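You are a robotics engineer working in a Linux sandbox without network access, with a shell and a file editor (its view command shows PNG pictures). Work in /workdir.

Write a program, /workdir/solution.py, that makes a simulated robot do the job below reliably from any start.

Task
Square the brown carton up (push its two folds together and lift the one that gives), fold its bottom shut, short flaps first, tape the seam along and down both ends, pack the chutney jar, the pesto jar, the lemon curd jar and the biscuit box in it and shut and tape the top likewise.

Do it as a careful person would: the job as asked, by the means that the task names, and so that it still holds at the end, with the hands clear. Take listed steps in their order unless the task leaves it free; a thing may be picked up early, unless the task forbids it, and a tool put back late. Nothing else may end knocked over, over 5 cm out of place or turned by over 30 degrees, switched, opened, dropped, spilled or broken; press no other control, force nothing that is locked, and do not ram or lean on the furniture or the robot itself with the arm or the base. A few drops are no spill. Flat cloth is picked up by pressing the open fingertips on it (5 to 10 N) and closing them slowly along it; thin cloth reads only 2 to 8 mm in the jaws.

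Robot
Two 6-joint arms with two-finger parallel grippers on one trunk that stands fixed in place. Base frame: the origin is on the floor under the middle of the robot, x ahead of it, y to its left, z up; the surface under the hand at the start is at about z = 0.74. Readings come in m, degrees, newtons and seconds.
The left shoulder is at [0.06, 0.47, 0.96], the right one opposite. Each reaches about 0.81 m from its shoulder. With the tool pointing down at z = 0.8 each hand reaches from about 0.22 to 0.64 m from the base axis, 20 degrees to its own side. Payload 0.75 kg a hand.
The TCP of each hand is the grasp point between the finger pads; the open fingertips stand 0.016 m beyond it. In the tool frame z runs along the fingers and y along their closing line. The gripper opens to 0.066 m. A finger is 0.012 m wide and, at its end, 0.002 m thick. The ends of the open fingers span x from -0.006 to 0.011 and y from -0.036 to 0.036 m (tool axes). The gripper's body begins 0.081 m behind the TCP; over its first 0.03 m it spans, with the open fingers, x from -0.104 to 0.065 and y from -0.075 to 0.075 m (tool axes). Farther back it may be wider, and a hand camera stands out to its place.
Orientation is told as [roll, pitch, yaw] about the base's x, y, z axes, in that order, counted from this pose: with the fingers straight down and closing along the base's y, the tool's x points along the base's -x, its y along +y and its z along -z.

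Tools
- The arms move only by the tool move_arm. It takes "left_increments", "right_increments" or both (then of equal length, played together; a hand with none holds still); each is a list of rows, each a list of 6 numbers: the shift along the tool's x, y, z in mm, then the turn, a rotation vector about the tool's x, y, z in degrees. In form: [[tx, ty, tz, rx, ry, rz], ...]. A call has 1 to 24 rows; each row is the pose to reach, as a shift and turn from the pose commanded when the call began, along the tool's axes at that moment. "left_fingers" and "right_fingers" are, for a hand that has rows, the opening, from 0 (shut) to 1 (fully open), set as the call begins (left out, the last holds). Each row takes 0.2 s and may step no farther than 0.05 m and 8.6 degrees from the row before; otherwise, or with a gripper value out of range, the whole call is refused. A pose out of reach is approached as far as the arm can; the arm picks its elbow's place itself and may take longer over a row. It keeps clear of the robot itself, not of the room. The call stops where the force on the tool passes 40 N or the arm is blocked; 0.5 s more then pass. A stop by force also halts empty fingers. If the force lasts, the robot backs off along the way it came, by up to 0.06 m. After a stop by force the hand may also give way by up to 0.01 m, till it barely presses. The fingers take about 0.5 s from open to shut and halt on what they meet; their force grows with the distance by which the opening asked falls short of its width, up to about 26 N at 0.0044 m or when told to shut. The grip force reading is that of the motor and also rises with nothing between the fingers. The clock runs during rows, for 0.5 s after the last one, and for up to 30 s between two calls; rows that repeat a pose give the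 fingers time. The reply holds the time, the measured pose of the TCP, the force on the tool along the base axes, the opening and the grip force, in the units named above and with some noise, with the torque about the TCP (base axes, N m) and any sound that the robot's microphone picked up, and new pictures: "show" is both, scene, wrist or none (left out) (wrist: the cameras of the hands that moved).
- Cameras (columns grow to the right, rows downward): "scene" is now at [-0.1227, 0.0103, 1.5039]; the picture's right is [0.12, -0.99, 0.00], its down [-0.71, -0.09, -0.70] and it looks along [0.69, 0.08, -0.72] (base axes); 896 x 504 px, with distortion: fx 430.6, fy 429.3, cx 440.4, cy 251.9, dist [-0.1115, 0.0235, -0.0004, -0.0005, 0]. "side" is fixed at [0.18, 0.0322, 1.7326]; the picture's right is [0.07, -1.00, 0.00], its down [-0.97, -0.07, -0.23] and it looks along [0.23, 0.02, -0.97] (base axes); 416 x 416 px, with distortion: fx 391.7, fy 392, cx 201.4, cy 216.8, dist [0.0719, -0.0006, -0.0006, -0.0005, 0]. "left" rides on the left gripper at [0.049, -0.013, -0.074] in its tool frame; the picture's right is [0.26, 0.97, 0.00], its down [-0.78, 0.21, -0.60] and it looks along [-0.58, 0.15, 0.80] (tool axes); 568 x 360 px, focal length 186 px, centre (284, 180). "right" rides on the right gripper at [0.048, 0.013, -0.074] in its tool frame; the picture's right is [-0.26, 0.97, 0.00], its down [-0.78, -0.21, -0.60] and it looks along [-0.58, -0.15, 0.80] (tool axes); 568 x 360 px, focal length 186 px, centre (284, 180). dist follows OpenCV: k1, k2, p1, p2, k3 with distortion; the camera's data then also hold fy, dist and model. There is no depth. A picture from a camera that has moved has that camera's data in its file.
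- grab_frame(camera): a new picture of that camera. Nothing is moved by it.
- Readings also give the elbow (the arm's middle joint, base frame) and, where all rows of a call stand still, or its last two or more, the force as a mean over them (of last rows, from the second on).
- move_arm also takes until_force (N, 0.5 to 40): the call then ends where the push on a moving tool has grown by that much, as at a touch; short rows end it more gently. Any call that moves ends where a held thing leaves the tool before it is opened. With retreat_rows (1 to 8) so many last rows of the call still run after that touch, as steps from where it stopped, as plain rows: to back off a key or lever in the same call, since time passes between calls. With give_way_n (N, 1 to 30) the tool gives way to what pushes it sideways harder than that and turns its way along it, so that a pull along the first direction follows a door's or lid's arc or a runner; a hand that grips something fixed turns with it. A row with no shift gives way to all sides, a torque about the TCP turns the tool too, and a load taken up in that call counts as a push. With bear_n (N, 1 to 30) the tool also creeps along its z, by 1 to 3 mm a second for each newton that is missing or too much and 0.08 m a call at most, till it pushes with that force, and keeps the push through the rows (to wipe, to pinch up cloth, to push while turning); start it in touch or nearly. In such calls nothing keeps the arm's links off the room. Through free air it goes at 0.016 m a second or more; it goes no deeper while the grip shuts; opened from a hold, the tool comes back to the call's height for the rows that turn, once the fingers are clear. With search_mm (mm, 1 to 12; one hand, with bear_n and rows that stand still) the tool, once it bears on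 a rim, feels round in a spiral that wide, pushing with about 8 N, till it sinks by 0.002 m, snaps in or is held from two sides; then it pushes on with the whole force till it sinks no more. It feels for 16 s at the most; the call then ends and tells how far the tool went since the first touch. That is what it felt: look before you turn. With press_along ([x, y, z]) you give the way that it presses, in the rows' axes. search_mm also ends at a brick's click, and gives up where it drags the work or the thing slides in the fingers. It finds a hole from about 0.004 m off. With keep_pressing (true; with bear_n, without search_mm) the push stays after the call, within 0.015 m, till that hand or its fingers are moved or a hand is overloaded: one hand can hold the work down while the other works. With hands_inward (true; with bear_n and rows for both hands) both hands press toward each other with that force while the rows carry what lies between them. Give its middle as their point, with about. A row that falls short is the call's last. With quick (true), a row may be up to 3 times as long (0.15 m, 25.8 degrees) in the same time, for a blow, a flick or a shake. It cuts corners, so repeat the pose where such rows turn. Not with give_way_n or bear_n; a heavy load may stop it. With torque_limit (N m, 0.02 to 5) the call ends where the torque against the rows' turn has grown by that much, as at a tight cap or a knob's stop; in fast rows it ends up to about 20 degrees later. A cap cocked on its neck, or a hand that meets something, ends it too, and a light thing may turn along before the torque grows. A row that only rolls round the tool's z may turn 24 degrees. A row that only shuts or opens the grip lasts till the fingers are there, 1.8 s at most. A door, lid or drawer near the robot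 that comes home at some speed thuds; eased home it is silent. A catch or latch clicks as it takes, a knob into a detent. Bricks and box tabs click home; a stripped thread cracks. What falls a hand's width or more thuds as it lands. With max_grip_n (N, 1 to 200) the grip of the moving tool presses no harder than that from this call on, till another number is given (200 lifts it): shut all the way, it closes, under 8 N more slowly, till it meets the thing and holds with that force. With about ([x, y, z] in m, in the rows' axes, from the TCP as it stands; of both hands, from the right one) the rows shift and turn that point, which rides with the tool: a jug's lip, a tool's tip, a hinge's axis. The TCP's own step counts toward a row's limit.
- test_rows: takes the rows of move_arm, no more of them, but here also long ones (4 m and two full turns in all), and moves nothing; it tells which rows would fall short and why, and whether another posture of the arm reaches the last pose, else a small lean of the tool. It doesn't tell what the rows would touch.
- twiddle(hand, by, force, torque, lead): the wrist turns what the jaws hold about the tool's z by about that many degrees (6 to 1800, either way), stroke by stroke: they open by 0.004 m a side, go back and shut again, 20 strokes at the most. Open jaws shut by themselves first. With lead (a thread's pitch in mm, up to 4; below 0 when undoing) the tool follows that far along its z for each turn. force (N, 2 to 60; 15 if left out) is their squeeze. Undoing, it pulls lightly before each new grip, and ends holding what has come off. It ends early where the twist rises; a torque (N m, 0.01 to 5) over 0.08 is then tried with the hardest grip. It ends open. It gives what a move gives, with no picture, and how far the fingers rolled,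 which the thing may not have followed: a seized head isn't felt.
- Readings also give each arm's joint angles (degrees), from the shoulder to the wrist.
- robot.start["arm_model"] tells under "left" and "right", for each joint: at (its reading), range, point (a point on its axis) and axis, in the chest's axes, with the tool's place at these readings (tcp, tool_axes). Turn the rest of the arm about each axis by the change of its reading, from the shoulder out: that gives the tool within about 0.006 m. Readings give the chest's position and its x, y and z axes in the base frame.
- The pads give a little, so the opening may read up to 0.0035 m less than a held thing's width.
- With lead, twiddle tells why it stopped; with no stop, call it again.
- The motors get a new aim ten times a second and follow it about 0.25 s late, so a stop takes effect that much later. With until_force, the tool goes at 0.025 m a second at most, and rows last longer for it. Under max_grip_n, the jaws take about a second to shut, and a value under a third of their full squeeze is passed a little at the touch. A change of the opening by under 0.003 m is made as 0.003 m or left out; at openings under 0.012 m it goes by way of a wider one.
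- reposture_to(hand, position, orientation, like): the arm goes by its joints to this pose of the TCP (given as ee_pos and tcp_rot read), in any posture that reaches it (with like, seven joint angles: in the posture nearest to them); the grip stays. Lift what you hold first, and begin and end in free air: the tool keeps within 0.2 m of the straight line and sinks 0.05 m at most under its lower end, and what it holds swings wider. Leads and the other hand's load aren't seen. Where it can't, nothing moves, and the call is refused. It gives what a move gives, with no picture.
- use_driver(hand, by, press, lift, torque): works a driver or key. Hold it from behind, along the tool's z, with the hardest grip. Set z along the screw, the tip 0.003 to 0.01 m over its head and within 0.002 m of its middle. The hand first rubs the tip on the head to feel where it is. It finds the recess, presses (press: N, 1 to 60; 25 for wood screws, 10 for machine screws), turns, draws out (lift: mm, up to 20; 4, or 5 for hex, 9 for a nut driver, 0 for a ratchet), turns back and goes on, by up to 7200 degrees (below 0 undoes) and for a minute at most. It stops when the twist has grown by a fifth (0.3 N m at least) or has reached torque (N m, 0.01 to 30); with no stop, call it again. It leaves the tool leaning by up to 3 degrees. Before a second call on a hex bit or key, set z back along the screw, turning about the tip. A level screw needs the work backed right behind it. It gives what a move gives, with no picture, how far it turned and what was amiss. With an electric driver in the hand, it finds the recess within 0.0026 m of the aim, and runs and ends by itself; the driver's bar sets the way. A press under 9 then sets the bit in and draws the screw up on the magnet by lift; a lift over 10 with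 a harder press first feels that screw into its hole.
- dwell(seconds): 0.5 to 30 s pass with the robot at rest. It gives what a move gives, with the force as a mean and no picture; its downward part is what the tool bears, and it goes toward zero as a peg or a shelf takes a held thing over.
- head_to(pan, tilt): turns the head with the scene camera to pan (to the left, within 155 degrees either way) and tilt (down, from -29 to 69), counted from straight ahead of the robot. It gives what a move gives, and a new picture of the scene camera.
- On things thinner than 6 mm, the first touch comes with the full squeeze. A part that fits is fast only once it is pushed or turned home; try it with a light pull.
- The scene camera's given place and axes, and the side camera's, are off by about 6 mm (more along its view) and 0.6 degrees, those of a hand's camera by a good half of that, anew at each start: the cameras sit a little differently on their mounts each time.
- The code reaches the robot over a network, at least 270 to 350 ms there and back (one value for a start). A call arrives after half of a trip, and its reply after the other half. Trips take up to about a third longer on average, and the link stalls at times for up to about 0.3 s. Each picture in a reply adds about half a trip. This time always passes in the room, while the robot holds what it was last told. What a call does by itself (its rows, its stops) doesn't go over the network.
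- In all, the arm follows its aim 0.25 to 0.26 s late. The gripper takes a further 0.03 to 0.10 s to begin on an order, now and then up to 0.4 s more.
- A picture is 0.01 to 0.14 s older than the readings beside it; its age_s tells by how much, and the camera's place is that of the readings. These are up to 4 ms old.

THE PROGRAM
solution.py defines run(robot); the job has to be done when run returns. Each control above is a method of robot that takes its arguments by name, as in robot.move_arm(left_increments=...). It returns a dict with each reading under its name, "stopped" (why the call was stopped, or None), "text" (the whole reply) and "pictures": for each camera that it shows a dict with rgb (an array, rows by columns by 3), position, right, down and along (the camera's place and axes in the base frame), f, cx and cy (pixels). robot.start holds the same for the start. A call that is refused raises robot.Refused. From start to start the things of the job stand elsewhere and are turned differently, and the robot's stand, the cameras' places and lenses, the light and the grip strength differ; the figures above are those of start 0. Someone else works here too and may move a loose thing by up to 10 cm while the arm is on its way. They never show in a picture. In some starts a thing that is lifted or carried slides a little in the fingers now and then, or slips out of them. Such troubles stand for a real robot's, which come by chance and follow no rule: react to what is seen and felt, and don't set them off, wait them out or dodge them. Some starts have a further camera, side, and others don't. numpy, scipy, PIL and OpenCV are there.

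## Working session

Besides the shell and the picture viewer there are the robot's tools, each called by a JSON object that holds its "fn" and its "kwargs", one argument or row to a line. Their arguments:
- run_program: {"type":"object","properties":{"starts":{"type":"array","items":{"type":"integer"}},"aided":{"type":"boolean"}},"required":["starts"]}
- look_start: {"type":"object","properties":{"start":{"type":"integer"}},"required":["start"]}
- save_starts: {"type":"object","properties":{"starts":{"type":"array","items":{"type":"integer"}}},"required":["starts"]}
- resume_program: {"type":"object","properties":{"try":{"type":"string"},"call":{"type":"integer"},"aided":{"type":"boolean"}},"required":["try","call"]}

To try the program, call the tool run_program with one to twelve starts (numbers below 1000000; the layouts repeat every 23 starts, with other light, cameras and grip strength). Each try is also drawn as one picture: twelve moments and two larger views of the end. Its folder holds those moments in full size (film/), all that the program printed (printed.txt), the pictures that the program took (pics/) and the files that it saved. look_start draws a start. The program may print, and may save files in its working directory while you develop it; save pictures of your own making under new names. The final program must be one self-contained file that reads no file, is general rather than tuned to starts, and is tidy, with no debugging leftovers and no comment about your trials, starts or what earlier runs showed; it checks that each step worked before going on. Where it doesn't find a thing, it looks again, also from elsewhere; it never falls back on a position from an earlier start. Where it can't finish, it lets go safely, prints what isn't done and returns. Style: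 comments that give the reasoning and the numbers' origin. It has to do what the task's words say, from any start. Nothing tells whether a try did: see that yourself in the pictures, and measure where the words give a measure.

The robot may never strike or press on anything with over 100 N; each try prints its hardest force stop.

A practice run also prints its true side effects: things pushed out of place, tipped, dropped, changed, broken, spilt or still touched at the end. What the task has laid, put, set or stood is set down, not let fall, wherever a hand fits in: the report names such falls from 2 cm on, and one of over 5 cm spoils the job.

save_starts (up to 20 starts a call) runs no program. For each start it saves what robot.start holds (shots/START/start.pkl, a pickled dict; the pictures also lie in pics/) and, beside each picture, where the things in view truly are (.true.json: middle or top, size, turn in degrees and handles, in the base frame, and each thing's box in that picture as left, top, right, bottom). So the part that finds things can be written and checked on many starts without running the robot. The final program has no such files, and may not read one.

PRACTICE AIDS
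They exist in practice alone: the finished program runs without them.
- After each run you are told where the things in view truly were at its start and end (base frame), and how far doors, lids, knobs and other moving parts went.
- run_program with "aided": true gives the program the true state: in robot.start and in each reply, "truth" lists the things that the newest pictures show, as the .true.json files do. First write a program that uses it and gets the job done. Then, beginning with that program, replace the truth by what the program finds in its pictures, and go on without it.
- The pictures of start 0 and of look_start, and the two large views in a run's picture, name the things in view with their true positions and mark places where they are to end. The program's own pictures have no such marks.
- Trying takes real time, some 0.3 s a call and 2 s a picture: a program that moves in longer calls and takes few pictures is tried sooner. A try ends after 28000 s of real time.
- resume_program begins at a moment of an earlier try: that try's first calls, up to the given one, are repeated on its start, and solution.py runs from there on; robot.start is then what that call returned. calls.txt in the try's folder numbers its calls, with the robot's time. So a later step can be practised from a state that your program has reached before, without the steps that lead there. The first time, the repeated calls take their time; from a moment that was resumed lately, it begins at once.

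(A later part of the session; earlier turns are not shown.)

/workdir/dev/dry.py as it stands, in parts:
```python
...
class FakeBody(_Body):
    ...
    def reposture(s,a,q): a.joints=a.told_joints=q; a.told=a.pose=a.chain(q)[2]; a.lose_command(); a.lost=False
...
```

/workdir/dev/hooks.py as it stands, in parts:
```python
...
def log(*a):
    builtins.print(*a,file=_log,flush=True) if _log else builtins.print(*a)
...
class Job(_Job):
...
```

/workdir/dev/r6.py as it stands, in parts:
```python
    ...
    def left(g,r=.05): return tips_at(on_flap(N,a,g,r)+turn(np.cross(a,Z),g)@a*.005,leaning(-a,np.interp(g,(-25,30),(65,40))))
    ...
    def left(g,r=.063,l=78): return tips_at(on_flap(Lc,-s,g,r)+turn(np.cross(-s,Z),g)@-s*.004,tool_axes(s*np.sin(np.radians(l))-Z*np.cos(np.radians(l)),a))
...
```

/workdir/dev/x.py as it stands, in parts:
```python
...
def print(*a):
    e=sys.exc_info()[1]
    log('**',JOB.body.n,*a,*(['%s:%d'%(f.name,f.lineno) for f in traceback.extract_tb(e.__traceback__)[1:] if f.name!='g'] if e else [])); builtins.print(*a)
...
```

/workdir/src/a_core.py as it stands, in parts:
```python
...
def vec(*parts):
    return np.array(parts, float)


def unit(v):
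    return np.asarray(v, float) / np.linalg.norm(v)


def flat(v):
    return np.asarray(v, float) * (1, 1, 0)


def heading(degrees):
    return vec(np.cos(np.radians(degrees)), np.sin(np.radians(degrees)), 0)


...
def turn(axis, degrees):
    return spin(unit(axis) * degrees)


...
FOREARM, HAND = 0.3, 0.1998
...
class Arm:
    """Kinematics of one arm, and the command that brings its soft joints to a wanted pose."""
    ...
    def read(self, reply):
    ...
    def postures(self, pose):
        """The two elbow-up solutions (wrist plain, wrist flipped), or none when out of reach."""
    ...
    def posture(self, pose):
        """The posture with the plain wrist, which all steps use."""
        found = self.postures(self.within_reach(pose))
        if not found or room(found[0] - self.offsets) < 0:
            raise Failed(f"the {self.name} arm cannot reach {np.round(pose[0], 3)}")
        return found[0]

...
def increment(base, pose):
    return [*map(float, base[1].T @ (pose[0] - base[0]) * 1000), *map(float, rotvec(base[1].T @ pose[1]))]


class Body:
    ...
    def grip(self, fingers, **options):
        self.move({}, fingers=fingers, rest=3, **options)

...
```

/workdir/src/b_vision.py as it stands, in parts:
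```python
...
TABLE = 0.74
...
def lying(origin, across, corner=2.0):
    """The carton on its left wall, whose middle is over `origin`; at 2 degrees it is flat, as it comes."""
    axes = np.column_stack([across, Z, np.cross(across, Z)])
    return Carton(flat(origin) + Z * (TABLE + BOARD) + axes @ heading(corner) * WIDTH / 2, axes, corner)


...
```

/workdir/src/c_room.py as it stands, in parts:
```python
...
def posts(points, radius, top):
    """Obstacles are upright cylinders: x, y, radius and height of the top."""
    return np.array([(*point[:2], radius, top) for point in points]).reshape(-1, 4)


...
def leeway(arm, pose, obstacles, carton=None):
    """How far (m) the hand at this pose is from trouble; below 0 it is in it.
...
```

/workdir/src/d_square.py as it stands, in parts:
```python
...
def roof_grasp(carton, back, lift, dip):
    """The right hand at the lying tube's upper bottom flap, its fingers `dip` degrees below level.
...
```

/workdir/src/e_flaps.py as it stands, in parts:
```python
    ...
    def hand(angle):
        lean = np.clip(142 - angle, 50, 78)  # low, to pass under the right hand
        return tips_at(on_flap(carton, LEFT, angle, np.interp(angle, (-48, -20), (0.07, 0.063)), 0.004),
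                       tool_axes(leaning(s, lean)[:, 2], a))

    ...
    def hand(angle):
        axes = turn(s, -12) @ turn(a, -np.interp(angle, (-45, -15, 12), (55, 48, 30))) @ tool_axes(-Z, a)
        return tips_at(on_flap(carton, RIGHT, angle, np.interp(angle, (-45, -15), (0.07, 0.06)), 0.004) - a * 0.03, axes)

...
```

```bash
cd /workdir; sed -n 1205p runs/117_start5/solution.py; ./TR 117_start5 94 117; grep -v "^  \[" runs/117_start5/log.txt | cut -c1-200 | sed -n 40,58p; grep "pop_open" runs/117_start5/trace.txt | tail -22 | cut -c1-200; ./TR 117_start57 136 152
```

```text
        body.move({right: pose}, push={right: way * force * (1 + attempt / 20)}, step=0.01, rest=1)

94 pop_open:1191 l(354 81 770) lag(2 2 1) F(0 -1 2) r(520 -272 774) lag(-1 2 -0) F(-6 -0 2)
95 pop_open:1191 l(357 86 767) lag(-1 -3 4) F(4 -8 -4) r(520 -270 772) lag(-1 0 2) F(0 0 3)
97 pop_open:1194 l(355 87 753) lag(0 -5 -1) F(2 -1 3) r(520 -271 753) lag(-1 1 1) F(-7 -1 3)
98 pop_open:1194 l(357 83 751) lag(-1 -0 0) F(-4 4 3) r(519 -271 752) lag(-0 1 2) F(7 0 -3)
99 pop_open:1195 l(358 81 749) lag(-2 2 -1) F(-3 4 2) r(519 -269 750) lag(-1 -0 1) F(-7 -1 2)
100 pop_open:1195 l(358 80 746) lag(-2 2 -0) F(-4 6 2) r(519 -269 748) lag(0 -0 -0) F(-9 -1 3)
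101 pop_open:1195 l(359 80 743) lag(-3 3 -1) F(-5 8 6) r(520 -269 747) lag(-1 -0 -2) F(-8 -3 4)
102 pop_open:1195 l(359 80 743) lag(-3 3 -4) F(-6 8 11) r(521 -269 747) lag(-2 -1 -5) F(-13 -4 9)
103 pop_open:1196 l(359 80 743) lag(-3 3 -4) F(-7 11 13) r(519 -268 747) lag(-1 -1 -0) F(3 0 -6)
104 pop_open:1198 r(517 -266 747) lag(-1 3 0) F(10 -0 -4)
105 pop_open:1198 r(515 -261 747) lag(-2 4 0) F(11 -0 -4)
106 pop_open:1198 r(513 -257 747) lag(-3 7 0) F(10 -2 -2)
107 pop_open:1198 r(507 -243 747) lag(-0 -1 0) F(10 1 -3)
108 pop_open:1198 r(507 -242 747) lag(-3 4 0) F(11 -0 -4)
109 pop_open:1198 r(507 -242 746) lag(-6 11 0) F(12 -2 -4)
110 pop_open:1198 r(508 -242 746) lag(-9 17 0) F(12 -4 -4)
111 pop_open:1205 r(508 -242 747) lag(-0 -1 -1) F(-3 -5 3)
112 pop_open:1205 r(503 -242 755) lag(4 1 2) F(13 -8 -5)
113 pop_open:1205 r(502 -240 767) lag(4 -0 0) F(9 -14 -3)
114 pop_open:1205 r(503 -239 776) lag(3 1 1) F(-5 -2 0)
115 open_tube:1232 l(356 107 902) lag(-4 2 -8) F(1 -1 -4) r(513 -250 885) lag(-4 -3 -8) F(2 1 -4)
116 open_tube:1235 l(300 268 1072) lag(-1 2 -6) F(1 -2 -3)
#330 drag_flat:1152 sh(99) T (436 -92 746) yaw -63 tilt 90 c2 u(0 0 0 0) | d(6 1 0) r(-0 0 -0) c0 u(0 -0 -0 0)
#334 pop_open:1192 sh(100) T (436 -92 746) yaw -63 tilt 90 c2 u(0 0 0 0) | d(6 1 0) r(0 -0 0) c-0 u(-1 -0 0 1)
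STOPPED 351 stopped in row 3 (right hand): the arm was blocked (hand on something outside); the commanded pose is now the  pop_open:1205
** 354 While squaring the carton up: the carton does not pop open. square_up:1366 open_tube:1236
== let_go call 354 t 543
== square_up' call 361 t 555
#362 open_tube:1223 sh(100) T (434 -93 746) yaw -64 tilt 90 c2 u(0 0 0 0) | d(-4 16 -0) r(-0 -0 0) c-0 u(-2 0 0 1)
#364 drag_flat:1152 sh(100) T (434 -93 746) yaw -64 tilt 90 c2 u(0 0 0 0) | d(-4 16 -0) r(0 -0 0) c0 u(0 -0 -0 0)
#368 drag_flat:1158 sh(98) T (434 -93 746) yaw -64 tilt 90 c2 u(0 0 0 0) | d(-4 16 0) r(0 -0 0) c0 u(0 -0 -0 0)
#382 drag_flat:1152 sh(99) T (433 -93 746) yaw -65 tilt 90 c2 u(0 0 0 0) | d(6 10 -0) r(0 -0 0) c0 u(0 -0 -0 0)
#386 pop_open:1192 sh(98) T (433 -93 746) yaw -65 tilt 90 c2 u(0 0 0 0) | d(6 10 -0) r(0 -0 0) c-0 u(-1 -0 0 1)
#420 open_tube:1223 sh(100) T (423 -94 781) yaw -74 tilt 90 c30 u(-0 0 0 0) | d(6 -1 -1) r(0 -0 0) c0 u(0 1 1 -0)
== lift_tube call 420 t 638
#422 lift_tube:1266 sh(100) T (423 -94 781) yaw -74 tilt 90 c30 u(-0 0 0 0) | d(6 -1 -0) r(-0 -0 0) c0 u(0 1 1 -1)
#431 lift_tube:1282 sh(88) T (307 -136 879) yaw -112 tilt 4 c30 u(-0 0 -3 0) | d(8 -1 -0) r(0 1 -0) c1 u(0 3 3 -0)
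#448 set_down:1332 sh(91) T (366 -94 883) yaw 148 tilt 4 c82 u(-0 -1 -5 -5) | d(7 0 1) r(-1 -0 0) c-0 u(-0 2 5 1)
#453 set_down:1338 sh(93) T (355 -93 866) yaw 149 tilt 0 c82 u(-0 -1 -2 -5) | d(8 -1 -1) r(-0 -0 0) c-0 u(0 -3 4 0)
#454 seal:1828 sh(92) T (355 -93 866) yaw 149 tilt 0 c82 u(-0 -1 -2 -5) | d(8 -1 -1) r(-1 -0 0) c-0 u(1 -4 4 0)
== fold_flaps call 454 t 700
396 pop_open:1198 r(512 -238 746) lag(1 -2 0) F(9 2 -5) g0.0 q5 72
397 pop_open:1198 r(509 -233 746) lag(0 -0 0) F(10 2 -4) g0.0 q5 72
398 pop_open:1198 r(506 -226 746) lag(1 -1 0) F(10 2 -4) g0.0 q5 71
399 pop_open:1198 r(506 -225 746) lag(-2 5 0) F(10 -0 -4) g0.0 q5 71
400 pop_open:1198 r(507 -226 746) lag(-6 12 -0) F(12 -2 -4) g0.0 q5 70
401 pop_open:1198 r(508 -226 746) lag(-9 18 0) F(12 -3 -4) g0.0 q5 69
402 pop_open:1205 r(509 -225 746) lag(-1 -1 -0) F(-7 -7 2) g0.0 q5 71
403 pop_open:1205 r(505 -226 754) lag(3 1 3) F(13 -6 -6) g0.0 q5 72
404 pop_open:1205 r(503 -223 765) lag(3 -0 2) F(15 -10 -4) g0.0 q5 72
405 pop_open:1205 r(502 -221 777) lag(4 -1 0) F(14 -14 -3) g0.0 q5 73
406 pop_open:1205 r(501 -216 792) lag(2 -0 3) F(12 -6 -4) g0.0 q5 74
407 pop_open:1205 r(496 -206 819) lag(2 0 2) F(11 -2 -2) g0.0 q5 71
408 pop_open:1205 r(489 -188 844) lag(1 -0 2) F(3 -3 -3) g0.0 q5 71
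409 pop_open:1211 l(362 102 743) lag(1 -3 5) F(2 -2 -5) g0.0 q5 30
410 pop_open:1213 l(368 96 743) lag(-1 -6 5) F(-8 12 3) g0.0 q5 32 r(488 -189 849) lag(5 -5 1) F(3 -3 -4) g0.0 q5 71
411 pop_open:1213 l(382 67 744) lag(-2 -5 4) F(-6 8 3) g0.0 q5 29 r(481 -217 856) lag(4 -4 2) F(11 1 -0) g0.0 q5 68
412 pop_open:1213 l(392 48 746) lag(-3 -4 2) F(-6 9 5) g0.0 q5 30 r(465 -216 875) lag(3 -5 0) F(10 1 -1) g0.0 q5 67
413 pop_open:1213 l(396 39 747) lag(-3 -4 1) F(0 2 5) g0.0 q5 33 r(450 -175 891) lag(7 -8 1) F(-7 -5 0) g0.0 q5 71
414 pop_open:1213 l(389 44 747) lag(-0 -0 2) F(1 1 -5) g0.0 q5 29 r(461 -212 880) lag(6 -9 -4) F(4 0 2) g0.0 q5 66
415 pop_open:1213 l(387 53 750) lag(-3 -0 -1) F(-1 2 -3) g0.0 q5 32 r(471 -238 853) lag(2 -2 1) F(2 -5 6) g0.0 q5 64
416 pop_open:1213 l(384 62 751) lag(-4 -0 -2) F(-1 3 -2) g0.0 q5 36 r(474 -252 821) lag(2 -4 1) F(1 -3 4) g0.0 q5 65
417 pop_open:1214 r(474 -256 820) lag(2 0 1) F(1 0 1) g0.0 q5 65

136 pop_open:1213 l(333 -21 743) lag(-1 -5 4) F(-6 13 1) r(447 -310 851) lag(2 -4 0) F(1 -3 -4)
137 pop_open:1213 l(344 -49 743) lag(-1 -4 4) F(-4 10 1) r(445 -335 858) lag(2 -4 0) F(9 -2 -1)
138 pop_open:1213 l(354 -66 744) lag(-2 -5 2) F(-0 3 6) r(434 -333 875) lag(2 -4 1) F(9 -1 0)
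139 pop_open:1213 l(359 -77 746) lag(-3 -4 1) F(2 1 3) r(421 -293 893) lag(3 -7 1) F(0 -2 -3)
140 pop_open:1213 l(352 -72 748) lag(-1 1 -1) F(0 1 -4) r(435 -333 877) lag(1 -4 -1) F(2 -3 7)
141 pop_open:1213 l(350 -63 750) lag(-3 0 -3) F(-5 10 5) r(440 -353 855) lag(2 -3 -0) F(-5 -5 5)
142 pop_open:1213 l(347 -54 750) lag(-4 1 -3) F(-5 9 4) r(445 -366 821) lag(1 -6 0) F(-6 -2 4)
143 pop_open:1214 r(447 -371 821) lag(-1 -0 1) F(-7 1 1)
144 open_tube:1232 l(336 -25 897) lag(-1 0 -0) F(-0 -2 -5) r(451 -387 920) lag(-1 1 2) F(-0 1 -5)
145 open_tube:1235 l(299 268 1064) lag(-1 1 1) F(5 -4 2)
147 lift_tube:1265 r(292 -336 909) lag(-1 -0 1) F(5 3 -2) g42.8
149 lift_tube:1268 r(292 -336 833) lag(0 -2 -0) F(1 1 3) g42.8
150 lift_tube:1268 r(293 -338 833) lag(-0 0 0) F(1 2 2) g42.8
151 lift_tube:1269 r(303 -333 820) lag(24 7 -16) F(1 2 3) g42.8
152 let_go:2150 l(297 271 1068) lag(1 -2 -4) F(1 -1 -2) r(303 -332 821) lag(-0 -1 -0) F(-1 1 0) g42.8
```

```bash
cd /workdir; cat mk.sh
cat > dev/u4.py <<'E'
def run(robot):
    job=Job(robot); b=job.body; R=b.right
    b.reposture(R,R.posture(roof_grasp(lying(vec(.43,-.15,TABLE),heading(-72),28),0.03,0.16,60)))
    for dip,yw in ((28,0),(28,-10),(28,-20),(36,-7)):
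      for y in (-.26,-.21,-.16,-.1):
        o=[]
        for x in np.arange(.35,.43,.01):
            C=lying(vec(0,0,TABLE),heading(-72),28); C.centre=vec(x,y,C.centre[2])
            p,ax=roof_grasp(C,0,0,28); ax=turn(Z,yw)@turn(unit(flat(C.along)),28-dip)@ax
            r=robot.test_rows(right_increments=[increment(R.sent,(p,ax))]); t=r['text']
            w=p-ax[:,2]*HAND-R.shoulder; q=R.postures((p,ax))[0]
            o.append('%s%.0f/%.0f/%.0f'%('X' if 'short' in t and 'body' in t else '?' if 'short' in t and 'no row' not in t.lower() else '',np.hypot(*w[:2])*1000,q[2],q[4]))
            if x<.351 and y==-.26 or x>.419 and y==-.1: log(t[:300])
        log(dip,yw,y,*o)
E
./mk.sh dev/x.py dev/u4.py
```

```text
#!/bin/bash
cd /workdir; cat src/*.py dev/hooks.py "$@" > solution.py; python3 -m py_compile solution.py
```

{"fn": "run_program", "kwargs": {
  "starts": [0],
  "aided": true
}}

```text
start 0: the program ran to its end; ended at 53 s after 145 calls; force stops 0; side effects: none; picture: runs/118_start0/film.png
truly, at the start (base frame, m): brown carton middle [0.358, 0.006, 0.742], turned -72.0 degrees; chutney jar middle [0.684, 0.192, 0.778], turned 73.0 degrees; brown carton inside top [0.316, -0.008, 0.818], turned -72.0 degrees; pesto jar middle [0.605, 0.204, 0.778], turned 82.0 degrees; lemon curd jar middle [0.526, 0.217, 0.778], turned 91.0 degrees; biscuit box middle [0.447, 0.229, 0.774], turned 81.0 degrees; brown carton back bottom flap middle [0.319, -0.164, 0.751], turned to 0.0 degrees (shut 90.0, open 0.0); brown carton back wall middle [0.404, -0.137, 0.751], turned to 178.0 degrees (shut 90.0, open 0.0); brown carton front bottom flap middle [0.274, -0.021, 0.742], turned to 0.0 degrees (shut 90.0, open 0.0); brown carton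 left bottom flap middle [0.27, 0.004, 0.748], turned to 0.0 degrees (shut 90.0, open 0.0); brown carton left wall middle [0.351, 0.03, 0.748], turned to 2.0 degrees (shut 90.0, open 0.0); brown carton back top flap middle [0.488, -0.11, 0.751], turned to 0.0 degrees (shut 90.0, open 0.0); brown carton front top flap middle [0.443, 0.033, 0.742], turned to 0.0 degrees (shut 90.0, open 0.0); brown carton left top flap middle [0.432, 0.055, 0.748], turned to 0.0 degrees (shut 90.0, open 0.0); pantry tray middle [0.558, 0.212, 0.746], turned 81.0 degrees
truly, at the end (base frame, m): brown carton middle [0.358, 0.006, 0.742], turned -72.0 degrees; chutney jar middle [0.684, 0.192, 0.778], turned 73.0 degrees; brown carton inside top [0.316, -0.008, 0.818], turned -72.0 degrees; pesto jar middle [0.605, 0.204, 0.778], turned 82.0 degrees; lemon curd jar middle [0.526, 0.217, 0.778], turned 91.0 degrees; biscuit box middle [0.447, 0.229, 0.774], turned 81.0 degrees; brown carton right bottom flap middle [0.33, -0.187, 0.744], turned to -0.0 degrees (shut 90.0, open 0.0); brown carton back bottom flap middle [0.319, -0.164, 0.751], turned to 0.0 degrees (shut 90.0, open 0.0); brown carton back wall middle [0.404, -0.137, 0.751], turned to 178.0 degrees (shut 90.0, open 0.0); red tape gun middle [0.528, -0.489, 0.769], turned -14.0 degrees; brown carton back top flap middle [0.488, -0.11, 0.751], turned to 0.0 degrees (shut 90.0, open 0.0); brown carton front bottom flap middle [0.274, -0.021, 0.742], turned to 0.0 degrees (shut 90.0, open 0.0); brown carton left top flap middle [0.432, 0.055, 0.748], turned to 0.0 degrees (shut 90.0, open 0.0); brown carton left wall middle [0.351, 0.03, 0.748], turned to 2.0 degrees (shut 90.0, open 0.0); pantry tray middle [0.558, 0.212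, 0.746], turned 81.0 degrees; brown carton left bottom flap middle [0.27, 0.004, 0.748], turned to 0.0 degrees (shut 90.0, open 0.0)
truly, parts that move: brown carton back bottom flap turns from 90 (shut) to 0 (open) degrees: 0 at the start, 0 to 0 on the way, 0 at the end; brown carton back wall turns from 90 (shut) to 0 (open) degrees: 178 at the start, 178 to 178 on the way, 178 at the end; brown carton front bottom flap turns from 90 (shut) to 0 (open) degrees: 0 at the start, 0 to 0 on the way, 0 at the end; brown carton left bottom flap turns from 90 (shut) to 0 (open) degrees: 0 at the start, 0 to 0 on the way, 0 at the end; brown carton left wall turns from 90 (shut) to 0 (open) degrees: 2 at the start, 2 to 2 on the way, 2 at the end; brown carton back top flap turns from 90 (shut) to 0 (open) degrees: 0 at the start, 0 to 0 on the way, 0 at the end; brown carton front top flap turns from 90 (shut) to 0 (open) degrees: 0 at the start, 0 to 0 on the way, 0 at the end; brown carton left top flap turns from 90 (shut) to 0 (open) degrees: 0 at the start, 0 to 0 on the way, 0 at the end
```

```bash
cd /workdir; cut -c1-330 runs/118_start0/log.txt | grep -v "^  \[" | head -40
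```

```text
right hand would fall short: row 1 (row 1: the arm would meet the robot's body; short by 0.037 m and 7.0 degrees; no clear posture reaches the last pose from here; it does with the tool turned by [-9.0, 29.0, 0.0] degrees about the base axes)
28 0 -0.26 X68/175/93 X76/174/90 X85/173/86 X93/171/83 X102/170/80 X112/168/77 ?121/166/75 ?130/165/72 ?140/163/70
28 0 -0.21 X107/169/75 X112/168/74 X118/167/73 124/166/72 131/164/71 139/163/70 146/162/68 154/160/66 162/159/65
28 0 -0.16 X152/161/65 X156/160/65 160/159/64 165/158/64 170/157/63 176/156/62 182/155/61 188/154/60 195/152/59
every row is in reach
every row is in reach
28 0 -0.1 X209/150/59 X212/149/59 215/148/58 219/148/57 223/147/57 227/146/56 232/145/55 237/144/54 242/143/54
right hand would fall short: row 1 (row 1: the arm would meet the robot's body; short by 0.036 m and 7.0 degrees; no clear posture reaches the last pose from here; it does with the tool turned by [-4.0, 30.0, 0.0] degrees about the base axes)
28 -10 -0.26 X86/172/79 X92/171/79 X98/170/78 X105/169/77 X113/168/75 X121/166/73 129/165/72 137/163/70 146/162/68
28 -10 -0.21 X131/164/67 X135/164/67 139/163/67 144/162/66 150/161/66 156/160/65 162/159/64 169/157/63 176/156/62
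28 -10 -0.16 X179/156/62 X181/155/62 185/154/61 189/154/61 193/153/60 197/152/60 203/151/59 208/150/58 214/149/58
every row is in reach
every row is in reach
28 -10 -0.1 X237/144/59 X239/144/59 242/143/58 245/143/57 248/142/57 252/141/56 256/140/56 260/139/55 265/138/54
right hand would fall short: row 1 (row 1: the arm would meet the robot's body; short by 0.036 m and 6.0 degrees; no clear posture reaches the last pose from here; it does with the tool turned by [1.0, 30.0, 0.0] degrees about the base axes)
28 -20 -0.26 X112/168/68 X117/167/69 X122/166/69 127/165/68 133/164/68 140/163/67 147/162/66 154/160/65 162/159/64
28 -20 -0.21 X160/159/63 X163/159/63 166/158/63 170/157/63 175/156/62 180/155/62 186/154/61 191/153/61 197/152/60
28 -20 -0.16 X208/150/61 X210/149/61 213/149/60 216/148/60 220/147/60 224/147/59 229/146/59 233/145/58 238/144/57
every row is in reach
every row is in reach
28 -20 -0.1 X267/138/61 X269/138/61 271/137/60 274/137/59 276/136/59 280/135/58 283/135/58 287/134/57 291/133/56
right hand would fall short: row 1 (row 1: the arm would meet the robot's body; short by 0.028 m and 4.0 degrees; no clear posture reaches the last pose from here; it does with the tool turned by [-6.0, 29.0, 0.0] degrees about the base axes)
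36 -7 -0.26 X91/173/63 X98/172/62 X106/171/60 114/169/59 122/167/57 130/166/55 139/164/54 148/163/52 157/161/51
36 -7 -0.21 X132/166/55 X137/165/54 X142/164/53 148/162/53 155/161/52 162/160/51 169/158/49 176/157/48 184/156/47
36 -7 -0.16 X177/157/51 X181/156/50 X185/155/49 190/154/49 195/153/48 201/152/47 206/151/46 212/150/45 219/149/44
every row is in reach
every row is in reach
36 -7 -0.1 X235/145/49 X237/145/48 X241/144/47 244/143/46 248/143/46 252/142/45 257/141/44 262/140/43 267/139/42
```

```bash
cd /workdir; sed -n 135,197p src/c_room.py; sed -n 1,110p src/b_vision.py; cat > /tmp/a.py <<'E'
import glob
exec(''.join(open(f).read() for f in sorted(glob.glob('/workdir/src/*.py'))))
R=Arm('right'); none=posts([],0,0)
for dip,yw in ((28,0),(28,-10)):
  for y in (-.26,-.21,-.16,-.1):
    o=[]
    for x in np.arange(.35,.43,.01):
        C=lying(vec(0,0,TABLE),heading(-72),28); C.centre=vec(x,y,C.centre[2])
        p,ax=roof_grasp(C,0,0,28); ax=turn(Z,yw)@turn(unit(flat(C.along)),28-dip)@ax
        o.append('%.0f'%(leeway(R,(p,ax),none)*1000))
    print(dip,yw,y,*o)
E
python3 /tmp/a.py; grep -h "lift_tube:1266\|lift_tube:12[0-9][0-9] sh.*tilt 90" runs/1{03,11,17}*/log.txt | sed -E 's/.* T //; s/ tilt.*//' | tr '\n' ';'
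```

```text
        self.carton = carton
        return carton

    def relocate(self, *options):
        """After a mishap: of several (guess, doubt) as to how the carton is now, take what fits the picture best."""
        view = self.eyes.look()
        carton, shares = max((self.eyes.fit(start, doubt, [view], WIDE) for guess, doubt in options
                              for start in (guess, view.search(guess, 110, 50))), key=lambda fit: fit[1][0])
        if shares[0] < 0.6:
            raise Failed("the carton does not look as it should")
        self.carton = carton
        return carton

    def free_place(self, x, y, along, overhang, gap):
        """The place for the standing carton nearest to (x, y) that has its middle `overhang` behind the
        table's edge and keeps `gap` from the tray.
        """
        place = vec(max(x, self.edge + overhang), y, TABLE)
        corners = np.array([along * i * 0.104 + np.cross(Z, along) * j * 0.079 for i, j in ((1, 1), (1, -1), (-1, -1), (-1, 1))])
        while distance(rim(place + corners), self.obstacles()) < gap and place[1] > -0.14:
            place -= Y * 0.005
        return place


# The seam's direction.  For taping, the right hand has to reach round both ends with the gun; for packing,
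# the left hand has to reach down into the far corners.
TAPING, PACKING = heading(148), heading(160)

# Postures that look at the flat carton and between them move every joint widely: of some hundred such
# postures, the seven that leave the least doubt in the fingertips' place (0.8 mm).
VIEWPOINTS = {
    "left": ((43, 35, 85, 78, 55, -55), (43, 48, 42, 31, 88, -96), (81, 37, 70, -63, 69, -135), (79, 29, 96, -74, 55, -92),
             (77, 41, 60, -40, 76, 23), (76, 45, 44, -21, 86, 88), (32, 53, 51, 73, 81, 111)),
    "right": ((6, 34, 70, 53, 98, 117), (72, 47, 47, -28, 105, 54), (79, 19, 110, -68, 81, 14), (84, 34, 86, -56, 89, -108),
              (79, 37, 75, -54, 102, -144), (21, 36, 55, 28, 92, -160), (18, 22, 100, 55, 65, -20))}


def calibrate(job):
    """Use the flat carton as a target to find the joints' offsets and how the three cameras are mounted.

    As read, the fingertips are up to 15 mm and 6 degrees off; afterwards they agree with the pictures to 1 or 2 mm.
    """
    body, eyes = job.body, job.eyes
    for _ in range(3):
        job.locate(FLAT)
        views = [eyes.look()]
        for arm in body.arms:
            for q in VIEWPOINTS[arm.name]:
                body.travel({arm: vec(*q)}, fingers={arm: 1}, rest=2)
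                views.append(eyes.look(arm.name))
            body.travel({arm: PARKED})
        views.append(eyes.look())
        before = dict(eyes.errors)
        carton, shares = eyes.fit(lying(job.carton.wall(LEFT)[0], job.carton.along), changes(0.02, 0.0005, 0.1, 3), views,
                                  (36, 30, 20, 12, 8, 5, 4, 3, 3), learn=True)
        if min(shares[0], shares[-1]) > 0.7 and np.median(shares) > 0.7:
            job.carton = carton
            for arm in body.arms:
                arm.offsets = eyes.errors[arm.name][6:]
                body.reposture(arm, ASIDE)
            return
        eyes.errors = before  # the carton was moved meanwhile
    raise Failed("the cameras do not agree about the carton")


# ----------------------------------------------------------------------------
# The carton: a parallelogram of four walls with a flap at either end of each.
# ----------------------------------------------------------------------------
TABLE = 0.74
LENGTH, WIDTH, HEIGHT, FLAP, BOARD = 0.2, 0.15, 0.101, 0.074, 0.0035
NEAR, FAR, RIGHT, LEFT = range(4)  # the sides of the standing carton, as the robot sees them
SLOT = 0.003  # a flap is this much shorter than its wall at either end


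class Carton:
    """`axes` are the long walls' direction, the one across them and the tube's axis.

    `corner` is the angle between the walls, 90 being square.  `upper` and `lower` hold the flaps'
    angles, by side: 0 in line with the wall, 90 shut.
    """

    def __init__(self, centre, axes, corner=90.0, upper=0.0, lower=0.0):
        self.centre, self.axes, self.corner = centre, axes, corner
        self.upper, self.lower = np.ones(4) * upper, np.ones(4) * lower
        self.along, self.side, self.up = axes.T

    def changed(self, by):
        """by: as changes() gives it.  A change of the corner leaves the left wall where it is."""
        axes, corner = spin(by[3:6]) @ self.axes, self.corner + by[6]
        centre = self.centre + by[:3] + axes @ (heading(corner) - heading(self.corner)) * WIDTH / 2
        return Carton(centre, axes, corner, self.upper + by[7:11], self.lower + by[11:])

    def but(self, **parts):
        return Carton(**{name: getattr(self, name) for name in ("centre", "axes", "corner", "upper", "lower")} | parts)

    def carried(self, start, end):
        """The carton after the hand that holds it has gone from the pose `start` to the pose `end`."""
        change = end[1] @ start[1].T
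        return self.but(centre=end[0] + change @ (self.centre - start[0]), axes=change @ self.axes)

    @property
    def mouth(self):
        """The middle between the upper short flaps' creases."""
        return self.centre + self.up * (HEIGHT / 2 - BOARD)

    @property
    def lid(self):
        """The middle of the shut upper flaps' outer face."""
        return self.centre + self.up * (HEIGHT + BOARD) / 2

    def wall(self, side):
        """Middle of the board, outward direction and half the length of a wall."""
        short = self.axes @ heading(self.corner)
        offset, outward, half = ((self.along * LENGTH / 2, np.cross(short, self.up), WIDTH / 2) if side < RIGHT
                                 else (short * WIDTH / 2, self.side, LENGTH / 2))
        sign = -1 if side % 2 else 1
        return self.centre + (offset + outward * BOARD / 2) * sign, outward * sign, half

    def crease(self, side, end=1):
        """Middle of a flap's crease and the direction out of the box.  Short flaps fold one board lower."""
        middle, outward, _ = self.wall(side)
        return middle + self.up * end * (HEIGHT / 2 - BOARD * (side < RIGHT)), outward

    def boards(self):
        """Middles, axes (length, height, thickness) and half sizes of the twelve boards."""
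        middles, axes, halves = [], [], []
        for side in range(4):
            middle, outward, half = self.wall(side)
            length = np.cross(self.up, outward)
            middles.append(middle)
            axes.append([length, self.up, outward])
            halves.append([half, HEIGHT / 2 - BOARD * (side < RIGHT), BOARD / 2])
            for end, angle in ((1, self.upper[side]), (-1, self.lower[side])):
                s, c = np.sin(np.radians(angle)), np.cos(np.radians(angle))
                flap = self.up * end * c - outward * s
                middles.append(middle + self.up * end * halves[side * 3][1] + flap * (FLAP / 2 + 0.001))
                axes.append([length, flap, outward * c + self.up * end * s])
                halves.append([half - SLOT, FLAP / 2, BOARD / 2])
        return np.array(middles), np.array(axes), np.array(halves)


def lying(origin, across, corner=2.0):
    """The carton on its left wall, whose middle is over `origin`; at 2 degrees it is flat, as it comes."""
    axes = np.column_stack([across, Z, np.cross(across, Z)])
    return Carton(flat(origin) + Z * (TABLE + BOARD) + axes @ heading(corner) * WIDTH / 2, axes, corner)


def standing(place, along, shut=False):
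    """The square carton on the edges of its lower flaps, or on its shut bottom."""
    height = TABLE + HEIGHT / 2 + (BOARD / 2 if shut else FLAP + 0.001)
    return Carton(flat(place) + Z * height, np.column_stack([along, np.cross(Z, along), Z]), lower=90.0 * shut)


def changes(shift=0.0, height=0.0, tilt=0.0, yaw=0.0, corner=0.0, upper=0.0, lower=0.0):
    """A carton's 15 freedoms (m and degrees), as a change or as how far each is in doubt."""
    return np.r_[np.ones(2) * shift, height, tilt, tilt, yaw, corner, np.ones(4) * upper, np.ones(4) * lower]


def board_points(boards, which, local):
    middles, axes, halves = boards
    return middles[which] + np.einsum("nij,ni->nj", axes[which], local * halves[which])


def first_hit(boards, eye, rays):
    """In lengths of each ray, where it first meets a board; infinite if nowhere."""
    middles, axes, halves = boards
    start = np.einsum("bij,bj->bi", axes, eye - middles)
    slope = np.einsum("bij,nj->nbi", axes, rays) + 1e-12
    ends = (-halves - start) / slope, (halves - start) / slope
    enter, leave = np.minimum(*ends).max(2), np.maximum(*ends).min(2)
    return np.where((enter < leave) & (enter > 0), enter, np.inf).min(1)


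28 0 -0.26 -52 -44 -35 -27 -18 -8 -8 -12 -14
28 0 -0.21 -28 -25 -20 -18 -13 -3 7 17 27
28 0 -0.16 -28 -25 -20 -18 -13 -3 7 17 27
28 0 -0.1 -28 -25 -20 -18 -13 -3 7 17 27
28 -10 -0.26 -34 -28 -22 -18 -14 -4 6 16 26
28 -10 -0.21 -28 -25 -21 -18 -14 -4 6 16 26
28 -10 -0.16 -28 -25 -21 -18 -14 -4 6 16 26
28 -10 -0.1 -28 -25 -21 -18 -14 -4 6 16 26
(410 -218 779) yaw -74;(420 -152 778) yaw -77;(475 -172 784) yaw -80;(421 -161 779) yaw -76;(394 -203 779) yaw -76;(429 -182 780) yaw -76;(416 -143 779) yaw -74;(430 -154 780) yaw -77;(491 -158 784) yaw -75;(399 -218 780) yaw -76;(429 -180 781) yaw -79;(414 -156 778) yaw -75;(399 -212 779) yaw -77;(399 -212 779) yaw -77;(399 -212 779) yaw -77;(399 -212 779) yaw -77;(447 -170 783) yaw -78;(466 -142 782) yaw -77;(427 -216 778) yaw -75;(452 -184 781) yaw -77;(444 -135 777) yaw -72;(478 -159 782) yaw -80;(423 -94 781) yaw -74;(453 -191 780) yaw -77;(385 -213 779) yaw -72;(385 -213 779) yaw -72;(385 -213 779) yaw -72;(385 -213 779) yaw -72;(459 -173 780) yaw -78;
```

```bash
cd /workdir; cat TS; ./TS 117 | cut -c1-220; cat dev/view.py; grep -n "def strip" -A14 src/b_vision.py
```

```text
#!/bin/bash
# TS run : per tape pass, lateral true-read offset and seat at key points
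python3 - "$@" <<'P'
import sys,re,glob
for d in sorted(glob.glob('/workdir/runs/%s*/'%sys.argv[1])):
    L=open(d+'trace.txt').read().split('\n'); rows=[]; last=-99
    heard={int(m[1]):m[2] for m in re.finditer(r'\[(\d+)\] heard: ([^\n]*)',open(d+'log.txt').read())}
    for i,l in enumerate(L[:-1]):
        m=re.search(r'roller\((.*?)\) read\((.*?)\) goal\((.*?)\) phi (\S+).*seat (\S+) (\S+)',L[i+1])
        if m and l[:1].isdigit():
            n=int(l.split()[0]); T,R,G=([int(x) for x in m[k].split()] for k in(1,2,3))
            if n-last>30: rows.append([])
            last=n; rows[-1].append((n,T,R,G,m[4],m[5],m[6],heard.get(n,''),re.search(r'r\(.* g([\d.]+)',l)))
    for r in rows:
        o=d.split('/')[-2][4:]+' #%d'%r[0][0]
        pick=[[x for x in r if x[3][0]<-125 and x[3][2]<-30 and abs(x[3][1])<20][:1],[x for x in r if x[3][0]==-85 and x[3][2]==24][-1:],[x for x in r if abs(x[3][0]+5)<4][:1],[x for x in r if 85<x[3][0]<100][-1:],[x for x in r if 105<x[3][0]<115 and x[3][2]<0][:1]]
        for p in pick:
            if p: x=p[0]; o+=' | T%d R%d %s %s'%(x[1][1],x[2][1],x[5],x[6])
        print(o,'rips',sum(x[7].count('rip') for x in r),'snap',sum(x[7].count('snap') for x in r))
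P
start22 #292 | T3 R3 49.4 -10.5 | T1 R-2 48.5 -11.9 | T1 R-2 48.2 -9.8 | T8 R2 47.0 -11.0 | T5 R1 47.7 -8.9 rips 13 snap 1
start47 #279 | T3 R4 52.6 -10.5 | T-8 R-2 52.0 -9.9 | T-4 R3 53.2 -12.8 | T-6 R-1 52.9 -9.6 rips 15 snap 1
start48 #406 | T2 R3 49.1 -10.4 | T-8 R1 48.5 -11.3 | T-2 R-2 45.3 -9.9 | T-4 R-4 45.7 -12.0 | T-3 R-6 44.6 -9.3 rips 14 snap 1
start48 #776 | T3 R1 49.2 -10.9 | T3 R0 48.9 -10.8 | T8 R-1 46.8 -8.1 | T13 R1 46.2 -12.2 | T10 R1 47.6 -7.6 rips 14 snap 1
start5 #551 | T10 R4 51.0 -9.8 | T-2 R1 50.5 -10.5 | T2 R4 50.4 -9.6 | T0 R2 50.6 -10.1 | T2 R3 49.8 -7.1 rips 15 snap 1
start5 #916 | T5 R2 50.3 -10.0 | T-4 R-2 49.9 -10.6 | T-1 R1 49.6 -9.0 | T1 R2 49.7 -10.9 | T4 R5 50.4 -6.1 rips 14 snap 1
start52 #262 | T9 R8 53.7 -10.6 | T-2 R2 53.8 -11.0 | T-1 R2 53.5 -10.0 | T4 R6 54.5 -11.0 | T1 R2 54.2 -8.9 rips 15 snap 1
start52 #633 | T5 R4 51.4 -10.2 | T1 R0 52.4 -11.3 | T7 R-2 49.7 -8.2 | T14 R0 49.5 -12.3 | T21 R1 48.5 -8.0 rips 8 snap 1
start52 #767 | T6 R4 51.7 -10.3 | T2 R1 52.9 -11.3 | T4 R-6 50.5 -8.8 | T14 R0 50.2 -11.8 | T19 R3 49.9 -8.5 rips 10 snap 1
start52 #901 | T6 R4 50.5 -10.6 | T9 R-1 48.5 -9.3 | T14 R-1 48.4 -11.7 | T19 R2 48.1 -8.9 rips 9 snap 1
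start52 #1035 | T4 R3 51.0 -10.3 | T3 R1 52.0 -11.0 | T3 R-6 49.6 -9.3 | T14 R0 49.0 -12.3 | T21 R1 47.9 -8.2 rips 8 snap 1
"""exec'd: getview(run, file) with that run's calibration"""
exec(open('/workdir/dev/dry.py').read())
import json
_v=open('/workdir/dev/vis.py').read(); exec(_v[_v.index('def loadpic'):_v.index('def true_carton')]); exec(_v[_v.index('def draw'):_v.index('def campose')])
MOUNT={'left':(A(.049,-.013,-.074),np.column_stack([(.26,.97,0),(-.78,.21,-.6),(-.58,.15,.8)])),'right':(A(.048,.013,-.074),np.column_stack([(-.26,.97,0),(-.78,-.21,-.6),(-.58,-.15,.8)]))}
def state(run,tag=None):
    h=pickle.load(open('/workdir/runs/%s/hist.pkl'%run,'rb')); return pickle.loads(h[tag or list(h)[-1]])
def picfile(run,n):
    d='/workdir/runs/'+run
    ns=[int(l.split()[0]) for l in open(d+'/calls.txt') if re.match(r'\s*\d+',l) and ('grab_frame' in l or 'head_to' in l)]
    fs=[f for f in sorted(glob.glob(d+'/pics/*.png'),key=lambda f:int(os.path.basename(f).split('_')[0])) if not os.path.basename(f).startswith('000')]
    return min(zip(ns[::-1],fs[::-1]),key=lambda p:abs(p[0]-n-.4))[1]
def getview(run,f,st=None):
    st=st or state(run)
    if isinstance(f,int): f=picfile(run,f)
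    elif '/' not in f: f='/workdir/runs/%s/pics/%s.png'%(run,f)
    cam=f[:-4].split('_')[-1]; pic=loadpic(f); arm=None
    if cam!='scene':
        arm=Arm(cam); m,M=MOUNT[cam]; R=Rotation.from_matrix(np.column_stack([pic['right'],pic['down'],pic['along']])@np.linalg.inv(M)).as_matrix()
        arm.told=A(*pic['position'])-R@m,R; q=arm.postures(arm.told); arm.told_joints=q[0] if q else arm.postures(arm.within_reach(arm.told))[0]
        arm.offsets=st['errors'][cam][6:]; arm.pose=arm.corrected(arm.told,arm.told_joints,arm.offsets)
    v=View(pic,cam,arm); v.pose=v.corrected(st['errors'][cam]); return v
158:    def strip(self, start, along, across, length):
159-        """Logarithms of the colours on a flat strip 140 mm wide, at 1 mm a pixel."""
160-        rows, columns = np.mgrid[0:round(length * 1000), -70:71][..., None] / 1000
161-        points = start + rows * along + columns * across
162-        return np.log(np.nan_to_num(self.sample(self.rgb, self.project(points.reshape(-1, 3)).reshape(len(rows), -1, 2))) + 6)
163-
164-    def outline(self, boards):
165-        """Points of the boards' edges that lie against the background, and the outward way in the picture."""
166-        middles, axes, halves = boards
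167-        which, local, tangent, outward = [], [], [], []
168-        for board in range(len(middles)):
169-            for run, across in ((0, 1), (1, 0)):
170-                count = int(halves[board, run] / 0.003)
171-                for sign in (1, -1):
172-                    points = np.zeros((count, 3))
```

```bash
cd /workdir; grep -h " seat " runs/117_start52/log.txt runs/117_start48/log.txt runs/117_start22/log.txt | cut -c1-120; CROP=330,120,650,360 SC=2 COLS=2 python3 dev/pic.py 117_start52:661,795 117_start22:320 117_start48:804
```

```text
#259 gun  59 55 55 tool(-0 1 -21) seat 54.4 -10.5 gap 21.6
#266 seat 57.4 dz -30 4 113 112 tool(-4 1 -27) seat 53.8 -10.3
#291 seat 55.6 dz 7 hi 84 85 84 tool(-4 3 1) seat 54.0 -11.6
#630 gun  55 53 53 tool(8 -1 -10) seat 51.8 -10.1 gap 21.6
#637 seat 54.6 dz -20 114 113 112 tool(2 1 -18) seat 51.7 -9.9
#662 seat None dz None phi 84 84 84 tool(4 2 2) seat 52.0 -11.4
#762 gun  55 53 53 tool(6 -1 -11) seat 51.7 -10.6 gap 21.6
#771 seat 55.6 dz -23 14 113 113 tool(1 3 -21) seat 52.6 -10.6
#796 seat None dz None phi 84 85 84 tool(3 3 2) seat 52.9 -11.6
#896 gun hi 55 53 52 tool(7 1 -7) seat 51.2 -10.9 gap 21.6
#905 seat 53.4 dz -15 14 113 112 tool(1 2 -13) seat 50.8 -10.2
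#930 seat None dz None phi 85 85 84 tool(1 1 2) seat 50.9 -10.9
#1030 gun i 53 52 51 tool(9 -1 -9) seat 51.4 -10.4 gap 21.6
#1039 seat 54.3 dz -19 114 113 112 tool(3 3 -16) seat 51.4 -9.9
#1064 seat None dz None phi 84 85 84 tool(5 5 2) seat 51.7 -11.7
#403 gun hi 49 49 48 tool(1 -0 1) seat 49.1 -10.9 gap 21.7
#410 seat 49.3 dz -1 13 112 113 tool(-3 3 -1) seat 48.5 -10.2
#435 seat 46.2 dz 11 hi 84 84 84 tool(-1 5 2) seat 48.0 -11.3
#773 gun i 49 48 47 tool(2 -1 -3) seat 50.0 -10.9 gap 21.7
#780 seat 50.6 dz -5 13 113 113 tool(-3 3 -4) seat 49.5 -10.3
#805 seat None dz None hi 85 85 84 tool(-1 4 2) seat 49.1 -11.1
#289 gun  50 50 49 tool(-0 -1 -2) seat 49.5 -10.0 gap 21.8
#296 seat 50.6 dz -5 13 113 113 tool(-1 2 -4) seat 49.1 -10.8
#321 seat None dz None hi 84 85 84 tool(-1 3 3) seat 48.4 -11.2
(1280, 960)
```

View /workdir/v/m.png

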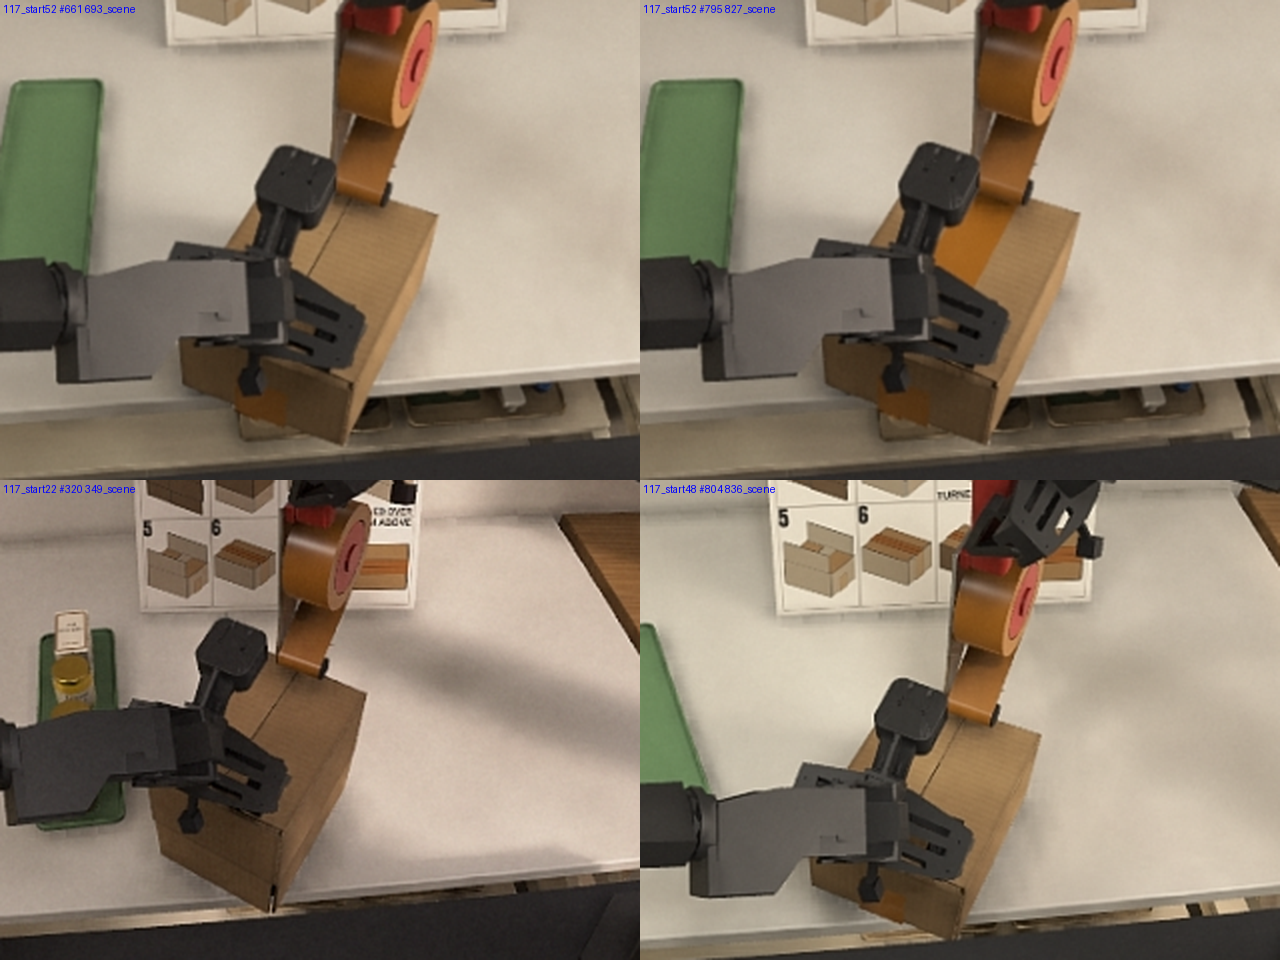

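```bash
cd /workdir; cat TT; ./TT 117_start52 658 690 | cut -c1-200
```

```text
#!/bin/bash
# TT run from to : compact tape trace with sounds
python3 - "$@" <<'P'
import sys,re
run,a,b=sys.argv[1],int(sys.argv[2]),int(sys.argv[3])
heard={int(m[1]):m[2] for m in re.finditer(r'\[(\d+)\] heard: ([^\n]*)',open('/workdir/runs/%s/log.txt'%run).read())}
L=open('/workdir/runs/%s/trace.txt'%run).read().split('\n')
for i,l in enumerate(L):
    if not l or l[0]==' ': continue
    n=int(l.split()[0])
    if not a<=n<=b or ' r(' not in l: continue
    t=L[i+1] if L[i+1].startswith(' ') else ''
    m=re.search(r'T \((\d+ -?\d+) \d+\) yaw (-?\d+).*roller(\(.*?\)) read(\(.*?\)) goal(\(.*?\)) phi (\S+)',t)
    r=l[l.index(' r('):]
    print(n,l.split()[1].split(':')[1][-2:],re.search(r'F\(.*?\) g[\d.]+',r)[0],'lz',re.search(r'lag\(\S+ \S+ (\S+)\)',r)[1],'C %s %s T%s R%s G%s p%s'%m.groups() if m else r[:20],heard.get(n,'').replace('rip','r').replace(', ',''))
P
658 68 F(11 2 -2) g21.9 lz 23 C 359 -113 149 T(-109 6 8) R(-104 4 14) G(-85 1 24) p100 
660 68 F(2 1 -8) g21.6 lz 3 C 359 -113 149 T(-87 4 17) R(-84 1 21) G(-85 1 24) p84 
663 70 F(3 2 -8) g21.6 lz 2 C 359 -113 149 T(-87 3 18) R(-85 1 22) G(-85 1 24) p84 
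665 70 F(5 5 -6) g21.6 lz 1 C 359 -113 149 T(-86 1 19) R(-84 -0 24) G(-85 1 24) p84 
667 72 F(4 2 14) g21.6 lz -8 C 359 -113 149 T(-83 2 13) R(-87 -7 16) G(-85 1 8) p85 r
669 73 F(2 -1 7) g21.9 lz -5 C 359 -113 149 T(2 7 14) R(-7 -2 14) G(-5 0 8) p103 r
681 85 F(4 4 10) g21.9 lz -43 C 359 -113 149 T(37 9 14) R(31 -5 16) G(95 -1 8) p81 rr
683 85 F(0 -5 4) g21.9 lz -18 C 359 -113 149 T(56 12 13) R(62 -2 12) G(95 -1 8) p54 r
685 85 F(1 -8 0) g21.9 lz -0 C 359 -113 149 T(82 14 13) R(88 -0 11) G(95 -1 8) p44 
687 86 F(1 -6 -3) g21.6 lz 5 C 359 -113 149 T(134 19 -2) R(133 2 1) G(130 -1 10) p36 
689 90 F(4 -12 -2) g21.6 lz 4 C 359 -113 149 T(135 20 -7) R(135 1 -6) G(135 -1 -0) p16 
```

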